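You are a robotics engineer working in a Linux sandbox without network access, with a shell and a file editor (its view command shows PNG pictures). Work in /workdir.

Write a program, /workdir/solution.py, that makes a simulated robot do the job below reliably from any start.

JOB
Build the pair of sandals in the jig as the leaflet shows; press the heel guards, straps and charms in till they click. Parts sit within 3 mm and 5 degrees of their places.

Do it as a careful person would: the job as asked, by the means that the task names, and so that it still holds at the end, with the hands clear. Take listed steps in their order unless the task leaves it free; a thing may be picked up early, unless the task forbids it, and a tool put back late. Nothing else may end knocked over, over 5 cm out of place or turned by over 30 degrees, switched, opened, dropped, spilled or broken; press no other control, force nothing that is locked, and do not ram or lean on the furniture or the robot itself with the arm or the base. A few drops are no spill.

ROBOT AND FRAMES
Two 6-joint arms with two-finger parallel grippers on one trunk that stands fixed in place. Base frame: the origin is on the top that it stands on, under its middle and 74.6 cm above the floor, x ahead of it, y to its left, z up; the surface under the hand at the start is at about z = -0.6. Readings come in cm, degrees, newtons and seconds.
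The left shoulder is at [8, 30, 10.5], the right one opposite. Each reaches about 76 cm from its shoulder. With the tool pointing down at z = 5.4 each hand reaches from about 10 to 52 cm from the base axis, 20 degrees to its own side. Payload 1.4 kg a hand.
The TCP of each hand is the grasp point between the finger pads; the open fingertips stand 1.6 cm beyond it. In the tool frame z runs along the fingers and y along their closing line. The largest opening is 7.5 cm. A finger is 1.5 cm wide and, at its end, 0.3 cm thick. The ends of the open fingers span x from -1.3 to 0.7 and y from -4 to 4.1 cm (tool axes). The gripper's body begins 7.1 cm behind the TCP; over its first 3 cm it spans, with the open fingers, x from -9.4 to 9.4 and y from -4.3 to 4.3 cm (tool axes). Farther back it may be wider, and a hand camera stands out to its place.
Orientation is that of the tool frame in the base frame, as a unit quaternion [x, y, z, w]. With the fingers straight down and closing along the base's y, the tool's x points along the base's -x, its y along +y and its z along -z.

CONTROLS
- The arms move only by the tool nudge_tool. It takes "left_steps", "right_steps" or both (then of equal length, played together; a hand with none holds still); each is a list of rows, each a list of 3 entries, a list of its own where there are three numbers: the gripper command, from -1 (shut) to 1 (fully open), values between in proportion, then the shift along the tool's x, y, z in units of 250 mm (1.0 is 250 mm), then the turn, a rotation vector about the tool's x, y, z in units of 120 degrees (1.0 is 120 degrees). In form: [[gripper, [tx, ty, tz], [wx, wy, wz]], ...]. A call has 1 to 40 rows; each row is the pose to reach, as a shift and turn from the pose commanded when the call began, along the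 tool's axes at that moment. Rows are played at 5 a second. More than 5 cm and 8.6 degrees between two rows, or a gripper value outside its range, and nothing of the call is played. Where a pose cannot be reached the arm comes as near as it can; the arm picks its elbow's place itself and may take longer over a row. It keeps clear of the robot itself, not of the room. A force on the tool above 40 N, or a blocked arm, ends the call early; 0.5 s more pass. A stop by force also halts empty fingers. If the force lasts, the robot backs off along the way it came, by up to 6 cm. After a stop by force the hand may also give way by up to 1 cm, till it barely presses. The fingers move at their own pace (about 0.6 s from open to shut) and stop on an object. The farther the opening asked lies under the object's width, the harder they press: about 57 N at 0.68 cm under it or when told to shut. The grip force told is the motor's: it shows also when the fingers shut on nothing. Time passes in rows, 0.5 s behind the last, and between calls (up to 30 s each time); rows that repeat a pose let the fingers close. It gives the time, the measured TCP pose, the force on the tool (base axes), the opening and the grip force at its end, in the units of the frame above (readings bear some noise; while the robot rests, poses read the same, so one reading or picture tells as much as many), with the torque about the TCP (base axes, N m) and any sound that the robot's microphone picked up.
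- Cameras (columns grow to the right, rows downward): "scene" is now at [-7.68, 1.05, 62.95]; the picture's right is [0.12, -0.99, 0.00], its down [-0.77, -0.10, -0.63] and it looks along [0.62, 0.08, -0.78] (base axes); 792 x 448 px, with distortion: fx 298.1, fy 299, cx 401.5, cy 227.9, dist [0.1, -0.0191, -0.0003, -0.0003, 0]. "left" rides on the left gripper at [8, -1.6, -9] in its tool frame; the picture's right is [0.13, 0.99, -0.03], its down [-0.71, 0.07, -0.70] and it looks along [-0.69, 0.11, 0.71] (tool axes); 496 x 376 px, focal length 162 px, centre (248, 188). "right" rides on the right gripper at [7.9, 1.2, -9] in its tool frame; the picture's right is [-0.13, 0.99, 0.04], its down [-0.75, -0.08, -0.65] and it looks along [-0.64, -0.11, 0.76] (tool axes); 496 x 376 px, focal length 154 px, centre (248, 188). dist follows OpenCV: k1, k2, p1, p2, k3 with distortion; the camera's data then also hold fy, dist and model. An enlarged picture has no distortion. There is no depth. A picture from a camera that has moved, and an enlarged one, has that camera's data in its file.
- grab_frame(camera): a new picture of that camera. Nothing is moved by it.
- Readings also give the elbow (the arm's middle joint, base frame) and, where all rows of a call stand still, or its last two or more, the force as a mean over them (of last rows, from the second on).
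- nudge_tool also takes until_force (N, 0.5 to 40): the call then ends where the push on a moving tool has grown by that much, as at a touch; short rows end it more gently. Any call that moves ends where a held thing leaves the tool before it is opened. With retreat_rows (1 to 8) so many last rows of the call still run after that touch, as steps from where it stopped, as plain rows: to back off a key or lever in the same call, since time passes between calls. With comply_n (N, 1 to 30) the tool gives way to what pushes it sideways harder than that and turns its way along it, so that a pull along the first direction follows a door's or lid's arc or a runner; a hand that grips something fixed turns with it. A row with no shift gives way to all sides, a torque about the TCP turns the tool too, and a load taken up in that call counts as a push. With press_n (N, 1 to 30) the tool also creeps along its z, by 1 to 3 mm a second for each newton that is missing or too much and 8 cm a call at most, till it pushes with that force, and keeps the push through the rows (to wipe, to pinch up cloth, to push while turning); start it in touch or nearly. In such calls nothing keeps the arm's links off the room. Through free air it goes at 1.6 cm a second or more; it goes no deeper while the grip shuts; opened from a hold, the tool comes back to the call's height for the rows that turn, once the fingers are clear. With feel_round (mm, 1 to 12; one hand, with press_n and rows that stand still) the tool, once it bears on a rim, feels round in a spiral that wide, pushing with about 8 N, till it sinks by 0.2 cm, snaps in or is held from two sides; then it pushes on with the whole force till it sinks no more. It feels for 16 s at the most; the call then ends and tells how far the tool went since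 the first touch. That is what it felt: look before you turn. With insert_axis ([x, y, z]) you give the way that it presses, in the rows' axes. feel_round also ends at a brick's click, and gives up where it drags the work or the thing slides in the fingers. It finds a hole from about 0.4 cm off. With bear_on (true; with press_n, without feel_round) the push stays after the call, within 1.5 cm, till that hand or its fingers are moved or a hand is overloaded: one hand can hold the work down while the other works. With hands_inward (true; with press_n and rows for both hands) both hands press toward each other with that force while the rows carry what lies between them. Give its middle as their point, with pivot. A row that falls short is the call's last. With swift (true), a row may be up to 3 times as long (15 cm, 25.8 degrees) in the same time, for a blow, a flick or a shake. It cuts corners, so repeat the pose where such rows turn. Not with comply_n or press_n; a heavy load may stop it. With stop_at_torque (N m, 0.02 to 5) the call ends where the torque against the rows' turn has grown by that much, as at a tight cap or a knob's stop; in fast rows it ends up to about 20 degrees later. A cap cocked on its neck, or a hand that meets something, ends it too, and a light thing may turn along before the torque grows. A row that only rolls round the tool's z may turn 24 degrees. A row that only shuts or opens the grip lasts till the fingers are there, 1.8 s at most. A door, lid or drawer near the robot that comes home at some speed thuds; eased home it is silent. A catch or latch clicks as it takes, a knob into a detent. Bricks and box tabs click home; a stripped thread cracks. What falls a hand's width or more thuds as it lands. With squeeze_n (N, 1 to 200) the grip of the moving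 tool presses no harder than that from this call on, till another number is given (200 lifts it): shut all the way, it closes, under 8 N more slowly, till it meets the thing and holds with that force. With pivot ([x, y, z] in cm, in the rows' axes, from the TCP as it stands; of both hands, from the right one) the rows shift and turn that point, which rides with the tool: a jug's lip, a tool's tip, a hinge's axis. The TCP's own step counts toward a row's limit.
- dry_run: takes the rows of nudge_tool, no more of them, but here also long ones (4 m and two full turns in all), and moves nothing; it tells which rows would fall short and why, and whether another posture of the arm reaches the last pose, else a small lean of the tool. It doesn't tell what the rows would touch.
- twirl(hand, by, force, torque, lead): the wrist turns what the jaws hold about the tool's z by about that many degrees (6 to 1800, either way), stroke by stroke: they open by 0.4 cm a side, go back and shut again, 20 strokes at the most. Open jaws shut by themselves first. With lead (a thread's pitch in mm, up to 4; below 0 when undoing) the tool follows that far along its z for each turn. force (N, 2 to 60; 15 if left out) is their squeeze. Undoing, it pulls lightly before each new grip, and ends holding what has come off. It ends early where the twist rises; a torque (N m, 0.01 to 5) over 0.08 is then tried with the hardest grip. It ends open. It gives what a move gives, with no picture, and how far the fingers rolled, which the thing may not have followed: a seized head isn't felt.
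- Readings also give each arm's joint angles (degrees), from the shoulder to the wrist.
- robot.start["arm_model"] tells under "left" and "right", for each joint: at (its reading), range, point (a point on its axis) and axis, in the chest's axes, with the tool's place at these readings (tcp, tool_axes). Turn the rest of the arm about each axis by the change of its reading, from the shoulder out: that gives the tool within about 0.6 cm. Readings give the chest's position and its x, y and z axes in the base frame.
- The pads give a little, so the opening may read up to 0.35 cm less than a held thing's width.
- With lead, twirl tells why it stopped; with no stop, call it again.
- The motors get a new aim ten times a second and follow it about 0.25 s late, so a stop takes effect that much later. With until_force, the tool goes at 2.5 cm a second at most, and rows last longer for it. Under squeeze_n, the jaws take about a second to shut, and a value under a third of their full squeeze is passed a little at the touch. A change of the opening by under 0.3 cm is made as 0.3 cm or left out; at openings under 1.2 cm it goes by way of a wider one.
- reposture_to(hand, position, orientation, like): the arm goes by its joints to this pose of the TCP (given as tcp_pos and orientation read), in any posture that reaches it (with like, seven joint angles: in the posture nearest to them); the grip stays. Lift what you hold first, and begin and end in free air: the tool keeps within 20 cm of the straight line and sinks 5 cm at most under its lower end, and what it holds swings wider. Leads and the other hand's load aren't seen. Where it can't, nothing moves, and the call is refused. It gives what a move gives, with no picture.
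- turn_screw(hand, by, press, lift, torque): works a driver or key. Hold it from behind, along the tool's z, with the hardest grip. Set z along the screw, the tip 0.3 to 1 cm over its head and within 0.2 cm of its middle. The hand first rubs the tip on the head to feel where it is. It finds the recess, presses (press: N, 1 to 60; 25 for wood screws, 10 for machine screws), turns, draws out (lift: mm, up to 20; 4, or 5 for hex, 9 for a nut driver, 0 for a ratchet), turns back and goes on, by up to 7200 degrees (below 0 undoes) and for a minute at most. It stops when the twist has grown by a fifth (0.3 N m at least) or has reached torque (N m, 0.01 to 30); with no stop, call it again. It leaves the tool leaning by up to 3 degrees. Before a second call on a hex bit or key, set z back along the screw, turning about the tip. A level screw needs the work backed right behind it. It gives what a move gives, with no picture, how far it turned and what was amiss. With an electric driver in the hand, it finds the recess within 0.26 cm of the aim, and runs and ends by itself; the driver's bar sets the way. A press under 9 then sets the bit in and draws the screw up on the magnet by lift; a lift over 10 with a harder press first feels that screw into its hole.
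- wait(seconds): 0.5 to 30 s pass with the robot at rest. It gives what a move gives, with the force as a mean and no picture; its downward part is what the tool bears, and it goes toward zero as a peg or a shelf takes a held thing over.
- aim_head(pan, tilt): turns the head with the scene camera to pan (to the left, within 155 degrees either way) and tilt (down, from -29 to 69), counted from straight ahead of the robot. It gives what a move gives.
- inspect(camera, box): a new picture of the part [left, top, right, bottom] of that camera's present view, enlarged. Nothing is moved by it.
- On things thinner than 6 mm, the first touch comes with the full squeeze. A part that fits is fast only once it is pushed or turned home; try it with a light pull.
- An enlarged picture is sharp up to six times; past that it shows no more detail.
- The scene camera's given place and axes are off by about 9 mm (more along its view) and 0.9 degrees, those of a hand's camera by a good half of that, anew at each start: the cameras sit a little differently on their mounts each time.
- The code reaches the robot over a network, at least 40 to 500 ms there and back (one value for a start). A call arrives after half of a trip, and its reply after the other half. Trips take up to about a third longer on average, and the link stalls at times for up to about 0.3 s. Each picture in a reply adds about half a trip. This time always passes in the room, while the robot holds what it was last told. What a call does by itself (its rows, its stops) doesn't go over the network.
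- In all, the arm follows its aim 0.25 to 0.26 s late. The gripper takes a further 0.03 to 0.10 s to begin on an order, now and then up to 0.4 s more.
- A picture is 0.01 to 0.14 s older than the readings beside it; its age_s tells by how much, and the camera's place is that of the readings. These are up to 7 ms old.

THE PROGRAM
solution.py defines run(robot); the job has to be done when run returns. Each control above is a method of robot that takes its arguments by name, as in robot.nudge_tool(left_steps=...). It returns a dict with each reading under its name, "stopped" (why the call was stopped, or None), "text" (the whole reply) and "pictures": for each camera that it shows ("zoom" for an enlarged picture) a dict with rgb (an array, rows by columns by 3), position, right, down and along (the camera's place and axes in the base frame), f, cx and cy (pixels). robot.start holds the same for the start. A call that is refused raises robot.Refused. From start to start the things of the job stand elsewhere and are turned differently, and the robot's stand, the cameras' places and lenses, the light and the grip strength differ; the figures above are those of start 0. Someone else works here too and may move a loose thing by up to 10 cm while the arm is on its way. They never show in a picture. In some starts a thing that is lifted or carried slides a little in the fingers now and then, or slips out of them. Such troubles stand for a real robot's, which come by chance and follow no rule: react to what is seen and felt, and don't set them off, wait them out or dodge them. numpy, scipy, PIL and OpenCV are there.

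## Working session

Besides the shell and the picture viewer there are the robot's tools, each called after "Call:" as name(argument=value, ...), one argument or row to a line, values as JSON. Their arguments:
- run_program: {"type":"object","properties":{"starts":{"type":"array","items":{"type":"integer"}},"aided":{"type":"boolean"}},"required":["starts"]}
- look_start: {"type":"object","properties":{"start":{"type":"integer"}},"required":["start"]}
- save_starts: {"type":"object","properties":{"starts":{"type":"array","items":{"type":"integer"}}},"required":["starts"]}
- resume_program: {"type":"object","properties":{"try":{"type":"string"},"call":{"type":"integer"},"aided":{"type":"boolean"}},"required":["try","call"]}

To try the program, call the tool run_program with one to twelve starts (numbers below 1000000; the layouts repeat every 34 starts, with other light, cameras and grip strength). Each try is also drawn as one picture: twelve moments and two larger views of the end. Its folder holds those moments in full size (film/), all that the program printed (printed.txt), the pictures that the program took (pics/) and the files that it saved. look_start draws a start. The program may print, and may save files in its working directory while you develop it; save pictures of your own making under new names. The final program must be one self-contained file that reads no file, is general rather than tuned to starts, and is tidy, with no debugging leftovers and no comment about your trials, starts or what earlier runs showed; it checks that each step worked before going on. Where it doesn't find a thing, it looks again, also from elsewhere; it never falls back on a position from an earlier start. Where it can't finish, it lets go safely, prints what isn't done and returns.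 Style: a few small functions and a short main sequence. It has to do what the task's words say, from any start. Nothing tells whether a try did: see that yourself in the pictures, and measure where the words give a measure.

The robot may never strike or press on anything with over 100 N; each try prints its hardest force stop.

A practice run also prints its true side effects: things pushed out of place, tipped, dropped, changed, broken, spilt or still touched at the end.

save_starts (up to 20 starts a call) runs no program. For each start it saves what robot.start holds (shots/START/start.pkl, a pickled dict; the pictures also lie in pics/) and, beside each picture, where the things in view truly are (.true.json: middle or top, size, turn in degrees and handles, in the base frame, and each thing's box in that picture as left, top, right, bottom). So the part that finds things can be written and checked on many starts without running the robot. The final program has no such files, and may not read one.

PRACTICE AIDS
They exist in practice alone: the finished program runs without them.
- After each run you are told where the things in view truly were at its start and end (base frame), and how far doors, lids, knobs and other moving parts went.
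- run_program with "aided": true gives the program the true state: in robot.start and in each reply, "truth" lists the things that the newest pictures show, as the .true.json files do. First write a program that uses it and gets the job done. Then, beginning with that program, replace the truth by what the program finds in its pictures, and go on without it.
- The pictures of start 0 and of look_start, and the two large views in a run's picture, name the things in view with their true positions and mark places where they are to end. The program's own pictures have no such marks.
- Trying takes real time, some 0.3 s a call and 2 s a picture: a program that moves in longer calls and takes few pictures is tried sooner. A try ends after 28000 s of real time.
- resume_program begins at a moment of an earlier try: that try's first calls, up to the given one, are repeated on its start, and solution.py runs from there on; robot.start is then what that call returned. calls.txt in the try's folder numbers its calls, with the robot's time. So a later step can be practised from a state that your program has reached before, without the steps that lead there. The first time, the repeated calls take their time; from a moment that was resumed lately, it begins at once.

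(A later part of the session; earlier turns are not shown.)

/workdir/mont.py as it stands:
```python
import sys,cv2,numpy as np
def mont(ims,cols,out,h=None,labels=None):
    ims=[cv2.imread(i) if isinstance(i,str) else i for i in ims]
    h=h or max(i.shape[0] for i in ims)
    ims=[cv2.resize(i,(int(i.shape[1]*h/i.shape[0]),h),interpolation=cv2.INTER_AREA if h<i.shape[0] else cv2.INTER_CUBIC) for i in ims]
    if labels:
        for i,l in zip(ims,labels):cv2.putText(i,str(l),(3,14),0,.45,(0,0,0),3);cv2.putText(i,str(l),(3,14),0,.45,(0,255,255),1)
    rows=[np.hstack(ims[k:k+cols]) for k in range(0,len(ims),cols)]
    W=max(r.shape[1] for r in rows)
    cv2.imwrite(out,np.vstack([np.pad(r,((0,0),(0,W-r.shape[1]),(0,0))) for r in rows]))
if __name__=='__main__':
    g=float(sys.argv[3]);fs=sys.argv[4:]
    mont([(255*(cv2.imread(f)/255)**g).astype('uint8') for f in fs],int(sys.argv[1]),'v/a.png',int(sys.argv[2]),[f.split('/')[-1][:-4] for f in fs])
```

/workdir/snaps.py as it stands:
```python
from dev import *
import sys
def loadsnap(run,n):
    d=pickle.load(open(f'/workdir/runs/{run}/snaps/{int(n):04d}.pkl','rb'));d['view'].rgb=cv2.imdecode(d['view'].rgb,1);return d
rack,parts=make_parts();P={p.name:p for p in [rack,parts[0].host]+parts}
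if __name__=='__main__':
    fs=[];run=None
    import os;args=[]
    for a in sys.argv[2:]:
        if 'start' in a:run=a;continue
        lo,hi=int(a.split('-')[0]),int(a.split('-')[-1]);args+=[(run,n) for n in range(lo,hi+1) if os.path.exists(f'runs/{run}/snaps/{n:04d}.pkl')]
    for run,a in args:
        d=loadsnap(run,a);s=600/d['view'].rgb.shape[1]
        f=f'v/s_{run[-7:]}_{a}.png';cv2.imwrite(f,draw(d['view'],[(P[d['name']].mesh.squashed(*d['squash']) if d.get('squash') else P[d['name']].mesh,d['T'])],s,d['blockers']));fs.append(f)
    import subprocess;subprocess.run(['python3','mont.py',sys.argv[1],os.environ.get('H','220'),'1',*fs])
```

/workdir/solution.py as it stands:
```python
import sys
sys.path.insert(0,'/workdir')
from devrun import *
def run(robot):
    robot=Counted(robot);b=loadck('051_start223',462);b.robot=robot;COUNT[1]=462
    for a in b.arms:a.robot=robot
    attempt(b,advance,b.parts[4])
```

```bash
cd /workdir && export OPENBLAS_NUM_THREADS=1 && W=140 ./L 051_start219 "SLANT\|look_over" | awk '($1>990&&$1<1060)||($1>1235&&$1<1275)' | grep -v "felt\|push" | awk '!($2=="depth"&&p=="depth"){print}{p=$2}'; H=330 python3 snaps.py 4 051_start219 992 993 1002 1003 1043 1044 1252-1256
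```

```text
992 refit teal strap .66 [-.02 -.02 .01 -.23 .67 -.38]
993 refit right sole .69 [.03 .08 -.1 -.12 -.25 .32]
998 depth -.09 [.12 -.02 .08 .57 -.35 .05]
1002 refit teal strap .67 [-.03 -.02 .02 -.19 .34 -.12]
1003 refit right sole .74 [.03 .05 -.09 -.09 -.23 .28]
1006 depth -.05 [-.04 .15 .05 .37 -.4 .23]
1010 refit teal strap .67 [-.02 -.02 .02 -.27 .28 .06]
1011 refit right sole .73 [.11 -.01 -.09 -.08 -.27 .17]
1016 depth -.05 [.13 .13 .05 .51 -.4 .04]
1020 refit teal strap .67 [-.03 -.01 .01 -.11 .43 .07]
1021 refit right sole .71 [.1 -.01 -.07 -.04 -.12 .11]
1024 depth -.06 [.02 .2 .06 .84 -.56 .2]
1026 TROUBLE teal strap the teal strap does not go into the right sole
1026 put teal strap None .26 lean .0 grasp off [. . . -. . -.]
1028 refit teal strap .65 [.01 -.02 .03 -.3 -. .22]
1033 rec teal strap .96 [.02 .06 -.06 -.08 .44 .26] tilt .45 low -.08 
1033 direct teal strap left 2.45 sole [5. 2.98] tilt .0 .0 tool 6.0 6.0 pad [.01 1.42] w 5.6 6.7
1036 refit teal strap .78 [-.06 .02 -.03 -.04 .41 .11]
1040 gripped teal strap width 3.06 of 5.6 force 6.8 [.03 .03 .01 . . -.23]
1042 refit teal strap .67 [.03 . -.05 .34 .02 .63]
1042 put teal strap right sole .44 lean .0 grasp off [.02 .02 -.05 .26 -.05 .44]
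1045 refit teal strap .68 [-.04 .02 .02 .18 .8 .19]
1046 refit right sole .75 [-.07 -.11 -.09 -.03 .03 .1]
1048 depth -.03 [-.02 .23 .03 .66 -.6 -.24]
1052 refit teal strap .74 [-.01 -.01 .02 -.18 .15 .07]
1053 refit right sole .76 [-.02 -. -.06 .22 -.73 .16]
1058 depth -.01 [.09 .13 .01 .73 .02 -.19]
1237 refit teal strap .75 [.07 . -.08 .15 -.08 .13]
1237 put teal strap None 1.34 lean .0 grasp off [.06 .03 -.04 -.16 -.08 .04]
1239 refit teal strap .66 [.01 .01 -.09 -2.47 -.4 .05]
1244 rec teal strap 1.04 [-.02 -.25 -.05 -.06 .48 .4] tilt .48 low -.07 
1244 direct teal strap left 1.11 sole [5. 2.98] tilt .0 .0 tool .0 .0 pad [.07 1.42] w 5.6 6.7
1247 refit teal strap .78 [.04 .1 -.05 .09 .53 .04]
1250 gripped teal strap width 3.04 of 5.6 force 7.1 [-. .07 .03 .04 .1 -.31]
1252 refit teal strap .68 [-.03 -.07 -.07 -.78 -.03 1.38]
1252 put teal strap right sole .05 lean .0 grasp off [-.04 .01 -.08 -.66 .21 1.19]
1255 refit teal strap .79 [.09 -.04 .07 -.35 -1.53 -.11]
1256 refit right sole .72 [.04 -.1 -.04 .16 -.2 -.01]
1260 depth .52 [.16 -.04 -.52 -.14 -.16 -.24]
1264 refit right sole .74 [.1 -.1 -.08 .09 -.65 -.29]
1265 refit teal strap .61 [-.06 -.06 .17 -.56 .85 -.4]
1265 misfit teal strap .05 .24 .4 clicked False
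1271 TEXT heard: snap
```

View /workdir/v/a.png

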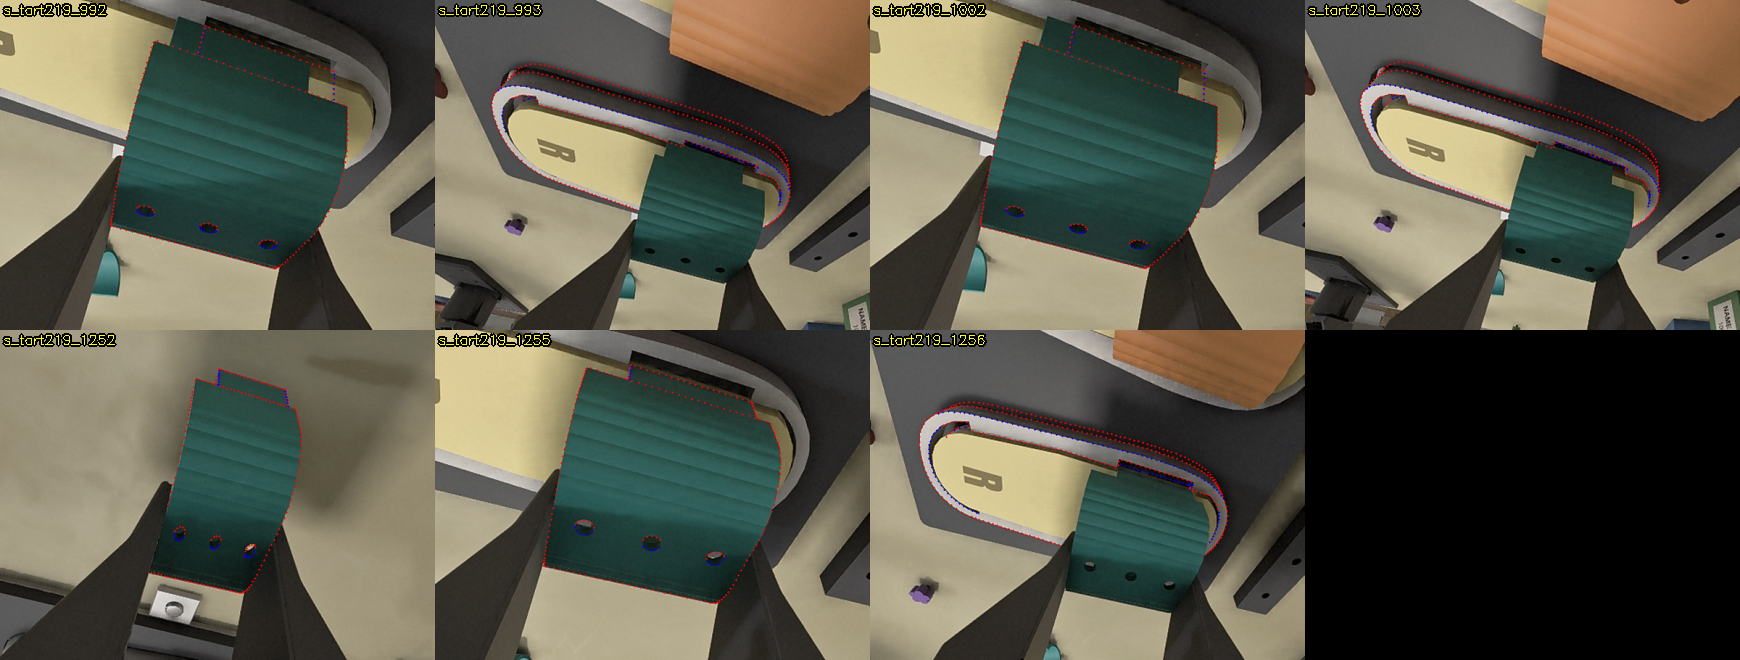

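```bash
cd /workdir && ls && wc -l src/*.py && cat build.sh S
```

```text
B
K
L
R
S
__pycache__
build.sh
bundle.py
calibs.pkl
charmposes.pkl
ckmap.py
dev.py
devrun.py
e.py
e1.py
guardposes.pkl
jigfit.pkl
jigfit2.pkl
kin.py
layouts
lib.py
mem.txt
models.py
mont.py
o1
o2
old
old_collect.py
outlines.pkl
pics
runs
sandals.py
shots
snaps.py
solution.py
src
src_048
src_049
src_050
start0
sub.py
t1.py
t10.py
t11.py
t12.py
t13.py
t14.py
t15.py
t16.py
t17.py
t18.py
t19.py
t2.py
t20.py
t21.py
t22.py
t23.py
t24.py
t25.py
t26.py
t27.py
t28.py
t29.py
t3.py
t30.py
t31.py
t32.py
t33.py
t34.py
t35.py
t36.py
t37.py
t38.py
t39.py
t4.py
t40.py
t41.py
t42.py
t43.py
t44.py
t45.py
t46.py
t47.py
t48.py
t49.py
t5.py
t50.py
t51.py
t52.py
t53.py
t54.py
t55.py
t56.py
t6.py
t60.py
t61.py
t62.py
t63.py
t64.py
t65.py
t66.py
t67.py
t7.py
t70.py
t71.py
t8.py
t9.py
v
vis.py
   190 src/1_geometry.py
    15 src/1z_dev.py
   201 src/2_parts.py
   211 src/3_vision.py
   266 src/4_arm.py
   222 src/5_survey.py
   168 src/6_moves.py
   276 src/7_bench.py
   289 src/8_grasps.py
   490 src/9_skills.py
  2328 total
#!/bin/sh
# sandals.py = all sections; ./build.sh final -> solution.py without DEV lines
export LC_ALL=C; cd /workdir; cat src/[0-9]*.py > sandals.py
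[ "$1" = final ] && grep -v '# DEV' sandals.py | sed 's/, like=None//' > solution.py
python3 -c "import sandals"
#!/bin/sh
# S last [folder call] : dev solution.py
R=None; [ -n "$2" ] && R="('$2',$3)"
printf "import sys\nsys.path.insert(0,'/workdir')\nimport devrun\ndef run(robot):devrun.go(robot,$R,$1)\n" > /workdir/solution.py
```

```bash
cd /workdir && cat src/9_*.py | head -420
```

```text
# ------------------------------------------------------------------ looking

def refit(bench, arm, thing, spread, guesses=None, axes=np.eye(3), mesh=None):
    """Takes a picture and fits a thing whose pose is nearly known: the pose and the share of edges that match."""
    guesses, mesh = np.array(guesses or [thing.T]), mesh or thing.mesh
    middles, blockers = move(guesses, mesh.middle), bench.blockers(arm, thing)
    view = arm.view(middles.mean(0), mesh.size + 1.5 + np.ptp(middles[:, 2]))
    per_cm = view.focal[0] / norm(middles[0] - view.T[:3, 3])
    scales = np.geomspace(max(3, per_cm * spread[0] / 3), max(1, per_cm * .035), 4)[[0, 1, 2, 3, 3]]
    fits = [fit(mesh, guess, [view], spread, blockers, scales, axes) for guess in guesses]
    while len(fits) < 8 and max(share for _, share in fits) < .55:
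        start = nudged(guesses[0], np.kron(np.eye(2), axes) @ RANDOM.normal(0, spread))
        fits.append(fit(mesh, guesses[0], [view], spread, blockers, scales, axes, start))
    T, share = max(fits, key=lambda found: found[1])
    if len(guesses) == 1:  # a small thing's size tells little of its distance
        sight = unit(move(T, mesh.middle) - view.T[:3, 3])
        off, way = np.array([move(T, mesh.middle) - middles[0], sight]) @ axes / spread[:3]
        T = pose(-sight * (off @ way) / (way @ way + (mesh.size / .3) ** 2)) @ T
    log('  refit', thing.name, share, gap(guesses[0], T)); snap(view, thing, T, blockers, None if mesh is thing.mesh else (arm.grasp, min(1, (arm.width + .03) / arm.span)))  # DEV
    return T, share


def locate(bench, arm, host):
    """Where this hand's camera sees a thing that should stand still."""
    fits = [refit(bench, arm, host, (.15, .15, .12, .6, .6, 1))]
    if fits[0][1] < .5:
        fits.append(refit(bench, arm, host, (.45, .45, .25, 1, 1, 1.5)))
    T, share = max(fits, key=lambda found: found[1])
    if share < .27 and host.host:
        for part in bench.parts:
            part.placed &= part.kind != 'sole' or part not in (host, host.host)
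        raise Trouble('the %s has left its place' % host.name)
    return T if share > .42 else host.T


def nearest_seat(part):
    return part.look_alike(part.seats[0], part.T)


def misfit(part):
    """How far a part is from its seat: sideways, upward at its worst corner, and turned about the vertical."""
    seat, hull = nearest_seat(part), part.mesh.hull
    off = gap(seat @ pose(part.mesh.middle), part.T @ pose(part.mesh.middle))
    return norm(off[:2]), (move(part.T, hull) - move(seat, hull))[:, 2].max(), abs(off[5]) * (len(part.symmetry) < 20)


def in_its_host(part):
    return part.host is not None and part.host.placed and misfit(part)[0] < 1.5 and misfit(part)[1] > -1


def find_in_seat(bench, arm, part):
    """Looks whether a part stands in its seat, at whatever depth."""
    seen = locate(bench, arm, part.host) @ inv(part.host.T)
    guesses = [lift(height) @ seen @ nearest_seat(part) for height in np.arange(0, part.entry + .4, .25)]
    T, share = refit(bench, arm, part, (.15, .15, .2, 5, 5, 6), guesses)
    if share > .5:
        part.T, part.seen_closely = inv(seen) @ T, True
    return share > .5


def possible_poses(part, slanting):
    """Sets of poses that a part may have near its supposed place, at rest or leaning on something, each with how unlikely it is."""
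    if part.outlines:
        turns = turn('z', heading(part.T) + np.array([-4, -2, 0, 2, 4, 176, 178, 180, 182, 184]))
        slants = pose(R=spin(np.array(list(itertools.product((-8, 0, 8), (-20, 0, 20), [0])) if slanting else [(0, 0, 0)], float)))
        return [(pose(part.middle) @ (turns[:, None] @ slants).reshape(-1, 4, 4) @ pose(-part.mesh.middle), 0)]
    if slanting:
        turns = Rotation.from_quat(RANDOM.normal(size=(4, 40 + 160 // len(part.symmetry), 4)).reshape(-1, 4)).as_matrix()
        return [(poses, 0) for poses in np.split(pose(part.middle) @ pose(R=turns) @ pose(-part.mesh.middle), 4)]
    others = [(part.poses_at(part.middle, 12, [rest]), .1 * np.exp(-steadiness(part.mesh, rest) / 4)) for rest in part.rests]
    return [(part.T[None], 0), *others]


def recognise(bench, arm, part):
    """Searches a close picture for a part that may lie any way round near its supposed place."""
    if part.kind != 'charm' and in_its_host(part) and find_in_seat(bench, arm, part):
        return True
    reach, enough = 1.2 if part.outlines else 2, .49 if 'cloud' in part.name else .56
    view, fingers = arm.view(part.middle, part.mesh.size + 2 * reach), move(arm.tool, finger_triangles(arm.width))
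    twins = [other for other in bench.loose() if other.kind == part.kind and part.outlines] or [part]
    heights, options = bench.heights(part), []
    for slanting in (False, True):
        spread = (1, 1, .3, 1, 1, 10) if part.outlines and not slanting else (1, 1, 1, 8, 8, 15)
        for one, (poses, doubt) in itertools.product(twins, possible_poses(part, slanting)):
            score, T, share = best_pose(one, poses, view, reach, spread, 2 + 3 // len(part.rests), fingers)
            adrift = abs(hover(one, T, heights)) * (not in_its_host(part))
            worth = score - doubt - .08 * slanting - np.interp(adrift, (.25, .9), (0, .15))
            options.append((worth, max(score, min(share - .08, score + .15)) - .05 * slanting, T, one))
        _, score, T, found = max(options, key=lambda option: option[0])
        log(' recognise', part.name, '->', found.name, score, gap(part.T, T), 'tilt', tilt(T), 'low', move(T, part.mesh.hull)[:, 2].min(), 'SLANT' * slanting); snap(view, found, T)  # DEV
        if not .2 < score < enough + .1 * (part.carried and bench.jig.distance_to(part.outline) < 0):
            break
    if score > enough:
        T, part.T = found.look_alike(T, part.T), found.T
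        bench.confirm(found, T)
    return score > enough and found is part


def examine(bench, part):
    """Looks at a part, and at what lies close to it, with a hand's camera."""
    if part.T is None:
        bench.find(part)
    for _ in range(3):
        for _, sight, q, arm in bench.viewpoints(part.middle, part.mesh.size, part.sights[-2:])[:1]:
            part.sights.append(sight)
            with contextlib.suppress(Trouble):
                bench.go(arm, q, WIDEST)
                if recognise(bench, arm, part):
                    return [recognise(bench, arm, other) for other in bench.neighbours(part, 3) if not other.seen_closely]
    part.lose()
    raise Trouble('the %s is not where it was seen' % part.name)


# ------------------------------------------------------------------ taking and placing

def check_hold(bench, arm):
    """Measures how the part sits in the hand, where it may have turned or slid."""
    part = arm.load
    part.T = arm.tool @ inv(arm.grasp)
    mesh = part.mesh if part.kind == 'charm' else part.mesh.squashed(arm.grasp, min(1, (arm.width + .03) / arm.span))
    T, share = refit(bench, arm, part, (.15, .06, .15, 2, 4, 4), None, arm.tool[:3, :3], mesh)
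    if share < .6:
        pinch = arm.tool @ lift(TIP - .5)
        swung = pinch @ turn('y', np.arange(-30, 31, 15)) @ inv(pinch) @ part.T
        guesses = [T @ turn('z', angle) for T in swung for angle in (range(-45, 46, 15) if part.kind == 'charm' else [0])]
        wider = refit(bench, arm, part, (.4, .1, .4, 6, 10, 10), guesses, arm.tool[:3, :3], mesh)
        T, share = wider if wider[1] > share + (.18 if part.kind == 'charm' else .06) else (T, share)
    if share < .46 or arm.width < .4 * arm.span:
        raise Trouble('the %s does not sit in the hand as it should' % part.name)
    part.T, arm.grasp = T, inv(T) @ arm.tool


def feel_beside(bench, arm, part, T):
    """Touches the surface beside a part, if the fingers get there from the pose: how much higher it is than thought."""
    room, level = bench.room(part), move(part.T, part.mesh.hull)[:, 2].min()
    points = move(T, np.vstack([finger_points(arm.width), BODY]))
    lowest = points[points[:, 2].argmin()]
    flat = room.headroom(room.wide, points) > lowest[2] - level - .05 and Room.chart.lookup(room.fine, lowest) > level - .1
    return arm.touch_down(T, level) - level if flat and lowest[2] < level + 1.2 else np.inf


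def approach(bench, arm, part, grasp, opening):
    """Brings the hand over the part and takes a last look at it from there. Returns the part's pose."""
    above, supposed = lift(HANDLING[part.kind].rise) @ part.T @ grasp, part.T
    bench.go(arm, arm.joints(above), opening)
    arm.glide(above, 4)
    T, share = refit(bench, arm, part, (.25, .25, .15, 2, 2, 5))
    if share > .58:
        return T
    if recognise(bench, arm, part) and (abs(gap(supposed, part.T)) < (1, 1, .5, 12, 12, 12)).all():
        return part.T
    part.seen_closely = False
    raise Trouble('the %s has moved' % part.name)


def close_in(bench, part, plan):
    """Brings the open fingers round the part, feeling for the height of a small one. Returns the part's pose."""
    arm = plan.arm
    T = approach(bench, arm, part, plan.grasp, plan.opening)
    arm.glide(lift(HANDLING[part.kind].rise - .6) @ T @ plan.grasp, 3)
    higher = feel_beside(bench, arm, part, T @ plan.grasp) if part.mesh.size < 5 else np.inf
    log('  felt', higher)  # DEV
    if abs(higher) < .55:
        felt = lift(part.middle[2] + higher - move(T, part.mesh.middle)[2]) @ T
        T, share = refit(bench, arm, part, (.3, .3, .04, 2, 2, 5), [felt])
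        if share < .48:
            part.seen_closely = False
            raise Trouble('the %s has moved' % part.name)
    arm.settle(T @ plan.grasp, .1 if part.kind == 'charm' else .13)
    return T


def take(bench, part, plan):
    arm, handling = plan.arm, HANDLING[part.kind]
    part.failed_holds.append((arm.side, plan.grasp))
    part.T = T = close_in(bench, part, plan)
    tool, inside = arm.tool, in_its_host(part)
    if part.kind == 'guard':  # held tighter, it springs from the fingers or is too narrow for its slot
        arm.grip(plan.width + .25)
        arm.grip(plan.width - (.14 if plan.place.is_seat else .45 if inside else .3))
    else:
        arm.grip(0, handling.squeeze)
    log(' gripped', part.name, 'width', arm.width, 'of', plan.width, 'force', arm.reply[arm.side + '_gripper_force'], gap(tool, arm.tool))  # DEV
    arm.load, arm.grasp, arm.span = part, inv(T) @ tool, plan.width
    part.seen_closely, part.carried, part.presses, part.sights = False, True, 0, []
    arm.grasp = arm.grasp @ pose((0, (inv(arm.grasp) @ plan.grasp)[1, 3], 0))
    if not (.5 if part.kind == 'strap' else .8) * plan.width - .35 < arm.width < plan.width + .3:
        let_go(arm, plan.opening, handling.rise)
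        raise Trouble('the fingers missed the %s' % part.name)
    arm.glide(lift(handling.rise) @ tool, 2)
    if inside and part.host is not bench.jig:
        leave_behind(bench, arm, part.host, tool)
    check_hold(bench, arm)


def leave_behind(bench, arm, host, start):
    """Makes sure that a part has come out of its host; if the host has come along, puts both back."""
    try:
        locate(bench, arm, host)
    except Trouble:
        arm.glide(start, 4, .3)
        let_go(arm, arm.span + 1, 3)
        raise


def let_go(arm, opening, rise):
    if arm.load:
        arm.load.T = arm.tool @ inv(arm.grasp)
    arm.load = None
    arm.grip(opening)
    arm.rise(rise)


def press(arm, T, point, force):
    """Presses down harder and harder, and eases off again. Tells whether anything clicked."""
    reached = 0
    for level in np.linspace(0, force, int(force // 7) + 2)[1:]:
        if not arm.clicked:
            try:
                arm.push(T, point, np.r_[np.linspace(reached, level, 4)[1:], level, level])
            except Trouble:  # the jolt of a click may stop the arm
                return arm.clicked
            reached = level
            log('  push', level, arm.reply[arm.side + '_contact_force'], gap(T, arm.tool))  # DEV
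    arm.push(T, point, np.r_[np.linspace(reached, 0, int(reached // 4) + 2)[1:], 0, 0])
    return arm.clicked


def enter(bench, arm, host, seat):
    """Lowers the held part into the opening of its host, stirring if it catches. Returns the seat's pose."""
    part, target = arm.load, host.T @ seat
    for _ in range(4):
        arm.glide(lift(part.entry + .55) @ target @ arm.grasp, 6)
        check_hold(bench, arm)
        target = locate(bench, arm, host) @ seat
        rim = lift(part.entry) @ target @ arm.grasp
        corners = move(inv(arm.grasp), part.mesh.hull[move(target, part.mesh.hull)[:, 2].argsort()[:40]])
        arm.settle(lift(.25) @ rim, .09, corners)
        arm.glide(lift(-.5) @ rim, 6, .2)
        for reach in (.12, .22, 0):
            depth = (move(rim, corners) - move(arm.tool, corners))[:, 2].mean()
            log('  depth', depth, gap(rim, arm.tool))  # DEV
            if depth > min(.25, move(rim, finger_points(arm.width))[:, 2].min() - move(rim, corners)[:, 2].min() - .15):
                return target
            if reach:
                arm.stir(lift(-depth) @ rim, move(rim, corners).mean(0), reach, 32 * reach / part.mesh.size * (part.kind != 'charm'))
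    raise Trouble('the %s does not go into the %s' % (part.name, host.name))


def hook_in(bench, arm, host, seat):
    """Sets a heel guard's back behind the footbed and rights it, which guides it into its slot. Returns the seat's pose."""
    part, target = arm.load, host.T @ seat
    for other in bench.parts:  # the footbed may shift meanwhile, and will be checked again
        other.placed &= other.kind != 'footbed' or other.host is not host
    leans = np.array([14., 10, 7, 3, 0])
    postures = arm.joints(tipped_back(part, target, -.3, .6, leans) @ arm.grasp)
    lean = leans[np.argmax(arm_is_clear(arm, postures, bench.room(), .3) | (leans == 0))]
    for _ in range(3):
        arm.glide(tipped_back(part, target, -.3, .6, lean) @ arm.grasp, 6)
        check_hold(bench, arm)
        target = locate(bench, arm, host) @ seat
        foot = part.mesh.hull[move(target, part.mesh.hull)[:, 2] < move(target, part.mesh.middle)[2]]
        arm.settle(tipped_back(part, target, -.3, .3, lean) @ arm.grasp, .09, move(inv(arm.grasp), foot))
        for step in (.15, .08, lean), (.1, -.45, lean), (.03, -.6, 0):
            arm.glide(tipped_back(part, target, *step) @ arm.grasp, 6, .3)
        check_hold(bench, arm)
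        depth = part.entry - (move(part.T, foot) - move(target, foot))[:, 2].max()
        log('  depth', depth, gap(target, part.T))  # DEV
        if depth > .2 and norm(gap(target, part.T)[3:]) < 12:
            return target
        arm.rise(1)
    raise Trouble('the %s does not go into the %s' % (part.name, host.name))


def put(bench, plan):
    """Carries the held part to its place, as squarely as the hand can hold it there, and lets go of it."""
    arm, part, (host, T, *_) = plan.arm, plan.arm.load, plan.place
    handling, leans = HANDLING[part.kind], np.arange(-12., 13, 2)
    poses = leaning(T, arm.grasp[:3, 1], leans)
    costs = workable(arm, lift(plan.place.short + .15) @ poses, present_hold(arm), abs(leans)[:, None], bench.room(), handling.rise - .5)[:, 0]
    lean = leans[np.minimum(costs, 99 + abs(leans)).argmin()] * (len(part.rests) > 1)
    log(' put', part.name, host and host.name, costs.min(), 'lean', lean, 'grasp off', gap(np.eye(4), inv(plan.grasp) @ arm.grasp))  # DEV
    entry = 0 if host is None else part.entry
    target = leaning(T, arm.grasp[:3, 1], lean)
    bench.go(arm, arm.joints(lift(min(handling.rise, entry + 1.5)) @ target @ arm.grasp))
    if host is None:
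        with contextlib.suppress(Trouble):
            check_hold(bench, arm)
        arm.glide(lift(-.1 - move(target, part.mesh.hull)[:, 2].min()) @ target @ arm.grasp, 8, .4)
    else:
        target = (hook_in if part.kind == 'guard' else enter)(bench, arm, host, inv(host.T) @ target)
        goal = lift(max(0, handling.short - .2)) @ target @ arm.grasp
        arm.glide(goal, 3, .3)
        if plan.place.is_seat and not handling.short:
            force = handling.force if tilt(goal) > 155 and part.kind == 'charm' else 6
            part.clicked = press(arm, goal, move(target, (*part.mesh.middle[:2], 0)), force)
    narrow = host is not None and part.kind == 'cushion'  # opened wider, the fingers wedge in the sole's recess
    let_go(arm, arm.span + .3 if narrow else max(plan.opening, arm.width + .6), handling.rise)
    part.T = T
    return arm


def press_on_top(bench, part, shift):
    """Presses a part home with the fingertips, which first work it sideways by the shift."""
    y, opening, ways = {'guard': (-1.45, 3.5, [0]), 'strap': (.6, 0, [0, 90]), 'charm': (0, 0, [60, 90, 120])}.get(part.kind, (0, 0, [0, 90]))
    top = move(part.T, (0, y, 0))
    top[2] = move(part.T, part.mesh.hull)[:, 2].max() - .5 * (part.kind == 'sole')
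    grasps = make_grasps([((0, 0, 0), way, opening, way / 90) for way in ways], np.arange(-35., 36, 5), [(.07, 0, 0)], (0,))
    grasps = grasps._replace(cost=grasps.cost + 30 * (1 + grasps.pose[:, 2, 2]))
    costs = [workable(arm, lift(.6) @ pose([top]), grasps, grasps.cost[None] + (arm is not bench.active), bench.room(), 1)[0] for arm in bench.arms]
    if not np.isfinite(costs).any():
        raise Trouble('no hand gets at the %s' % part.name)
    which, k = np.unravel_index(np.argmin(costs), np.shape(costs))
    tips = move(grasps.pose[k], finger_points(opening))
    arm, T = bench.arms[which], pose(top - tips[tips[:, 2] < tips[:, 2].min() + .06].mean(0)) @ grasps.pose[k]
    bench.go(arm, arm.joints(lift(1.5) @ T), opening)
    if part.kind == 'charm':
        T = locate(bench, arm, part.host) @ inv(part.host.T) @ T
    arm.settle(lift(.4) @ T, .12)
    arm.glide(lift(-.1) @ T, 2, .2)
    T = pose((*shift[:2], -.1)) @ T
    if HANDLING[part.kind].force < 10:
        arm.stir(lift(-.2) @ T, top, .2, 2)
    part.clicked |= press(arm, T, top, HANDLING[part.kind].force)
    arm.rise(2)


# ------------------------------------------------------------------ the job

def carry(bench, part, plan):
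    log(' direct' if plan.place.is_seat else ' aside', part.name, plan.arm.side, plan.cost, plan.place.host and plan.place.host.kind, plan.place.T[:2, 3], 'tilt', tilt(part.T), tilt(plan.place.T), 'tool', 180 - tilt(part.T @ plan.grasp), 180 - tilt(plan.place.T @ plan.grasp), 'pad', move(inv(plan.grasp), part.mesh.centre_of_mass)[::2], 'w', plan.width, plan.opening)  # DEV
    take(bench, part, plan)
    arm, part.failed_holds = put(bench, plan), []
    if plan.place.is_seat and find_in_seat(bench, arm, part):
        make_fast(bench, part)


def slide(bench, part):
    """Slides a part a little way with the shut fingers, if that can be done."""
    if not part.seen_closely:
        examine(bench, part)
    plan = best_slide(bench, part)
    if plan:
        arm, T, step, gain = plan
        log(' shove', part.name, arm.side, part.middle, step, 180 - tilt(T), 'side', T[2, 1], 'axis', abs(unit(step) @ part.T[:3, 2]))  # DEV
        start = approach(bench, arm, part, inv(part.T) @ T, 0)
        T = pose((move(start, part.mesh.middle) - part.middle) * (1, 1, 0)) @ T
        level = move(T, SHUT_TIPS)[:, 2].min() - .35
        arm.settle(T, .2)
        T = lift(np.clip(arm.touch_down(T, level) - level, -.3, .3) - .2) @ T
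        log('  slide felt', move(arm.tool, finger_points(0))[:, 2].min() - level, 'tip', move(arm.tool, SHUT_TIPS)[:, 2].min() - level)  # DEV
        arm.glide(T, 2)
        arm.glide(pose(step) @ T, 2, .3)
        arm.glide(pose(step - .5 * unit(step) + (0, 0, .2)) @ T, 2)
        arm.rise(HANDLING[part.kind].rise + 1)
        arm.grip(WIDEST)
        part.seen_closely = False
        for share in (1, .2, .6):  # it may have slipped past the fingers on the way
            part.T = pose(share * gain) @ start
            if recognise(bench, arm, part):
                break
        return True


def lay_down(bench, part):
    """Carries a part to a free place on the table, if that can be done."""
    if not part.seen_closely:
        examine(bench, part)
    room = bench.room(part)
    for plan in moves(bench.arms, part, table_places(part, bench.arms, room), room)[:1]:
        carry(bench, part, plan)
        return True


def set_aside(bench, part):
    """Moves a part to where there is more room; if no hand gets at it, a neighbour goes first."""
    near, further = bench.neighbours(part, 2), bench.neighbours(part, 13)
    ways = (lay_down, [part, *near]), (slide, [part]), (lay_down, further), (slide, further)
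    if not any(way(bench, (bench.lying_on(one) or [one])[0]) for way, parts in ways for one in parts):
        raise Trouble('no hand gets at the %s' % part.name)


def near_seat(part):
    """Whether a part lies so well in its seat that pressing will bring it home."""
    aside, high, turned = misfit(part)
    limit = part.entry + (-.1 if part.kind in ('guard', 'strap') else .4)
    limit -= (HANDLING[part.kind].force < 10 and part.presses > 2) * (limit - .28)
    return aside < .5 and -1 < high < limit and turned < (3.2 if part.kind == 'charm' else 12) and not (part.turned_over and tilt(part.T) > 90)


def turn_over(part):
    """A heel guard's ends look alike, but only one of them clicks: notes that it stands on the wrong one."""
    log(' turn_over')  # DEV
    part.T, part.turned_over, part.presses = part.look_alike(part.T, part.T @ part.symmetry[int(tilt(part.T) < 90)]), True, 0


def make_fast(bench, part):
    """Presses on a part that lies in its seat, till it is home."""
    for pressed in range(3):
        aside, high, turned = misfit(part)
        log(' misfit', part.name, aside, high, turned, 'clicked', part.clicked)  # DEV
        if part.clicked or (HANDLING[part.kind].force < 10 and aside < .25 and high < .28 and turned < 4.5):
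            part.T, part.placed = nearest_seat(part), True
            return
        if not near_seat(part):
            break
        if part.kind == 'guard' and (pressed and high < .5 or part.presses > 4):
            return turn_over(part)
        press_on_top(bench, part, gap(part.T, nearest_seat(part)))
        part.presses += 1
        examine(bench, part)
    raise Trouble('the %s is not in its seat' % part.name)


def advance(bench, part):
    """Takes the next step that brings the part to its seat."""
    examine(bench, part)
    if near_seat(part):
```

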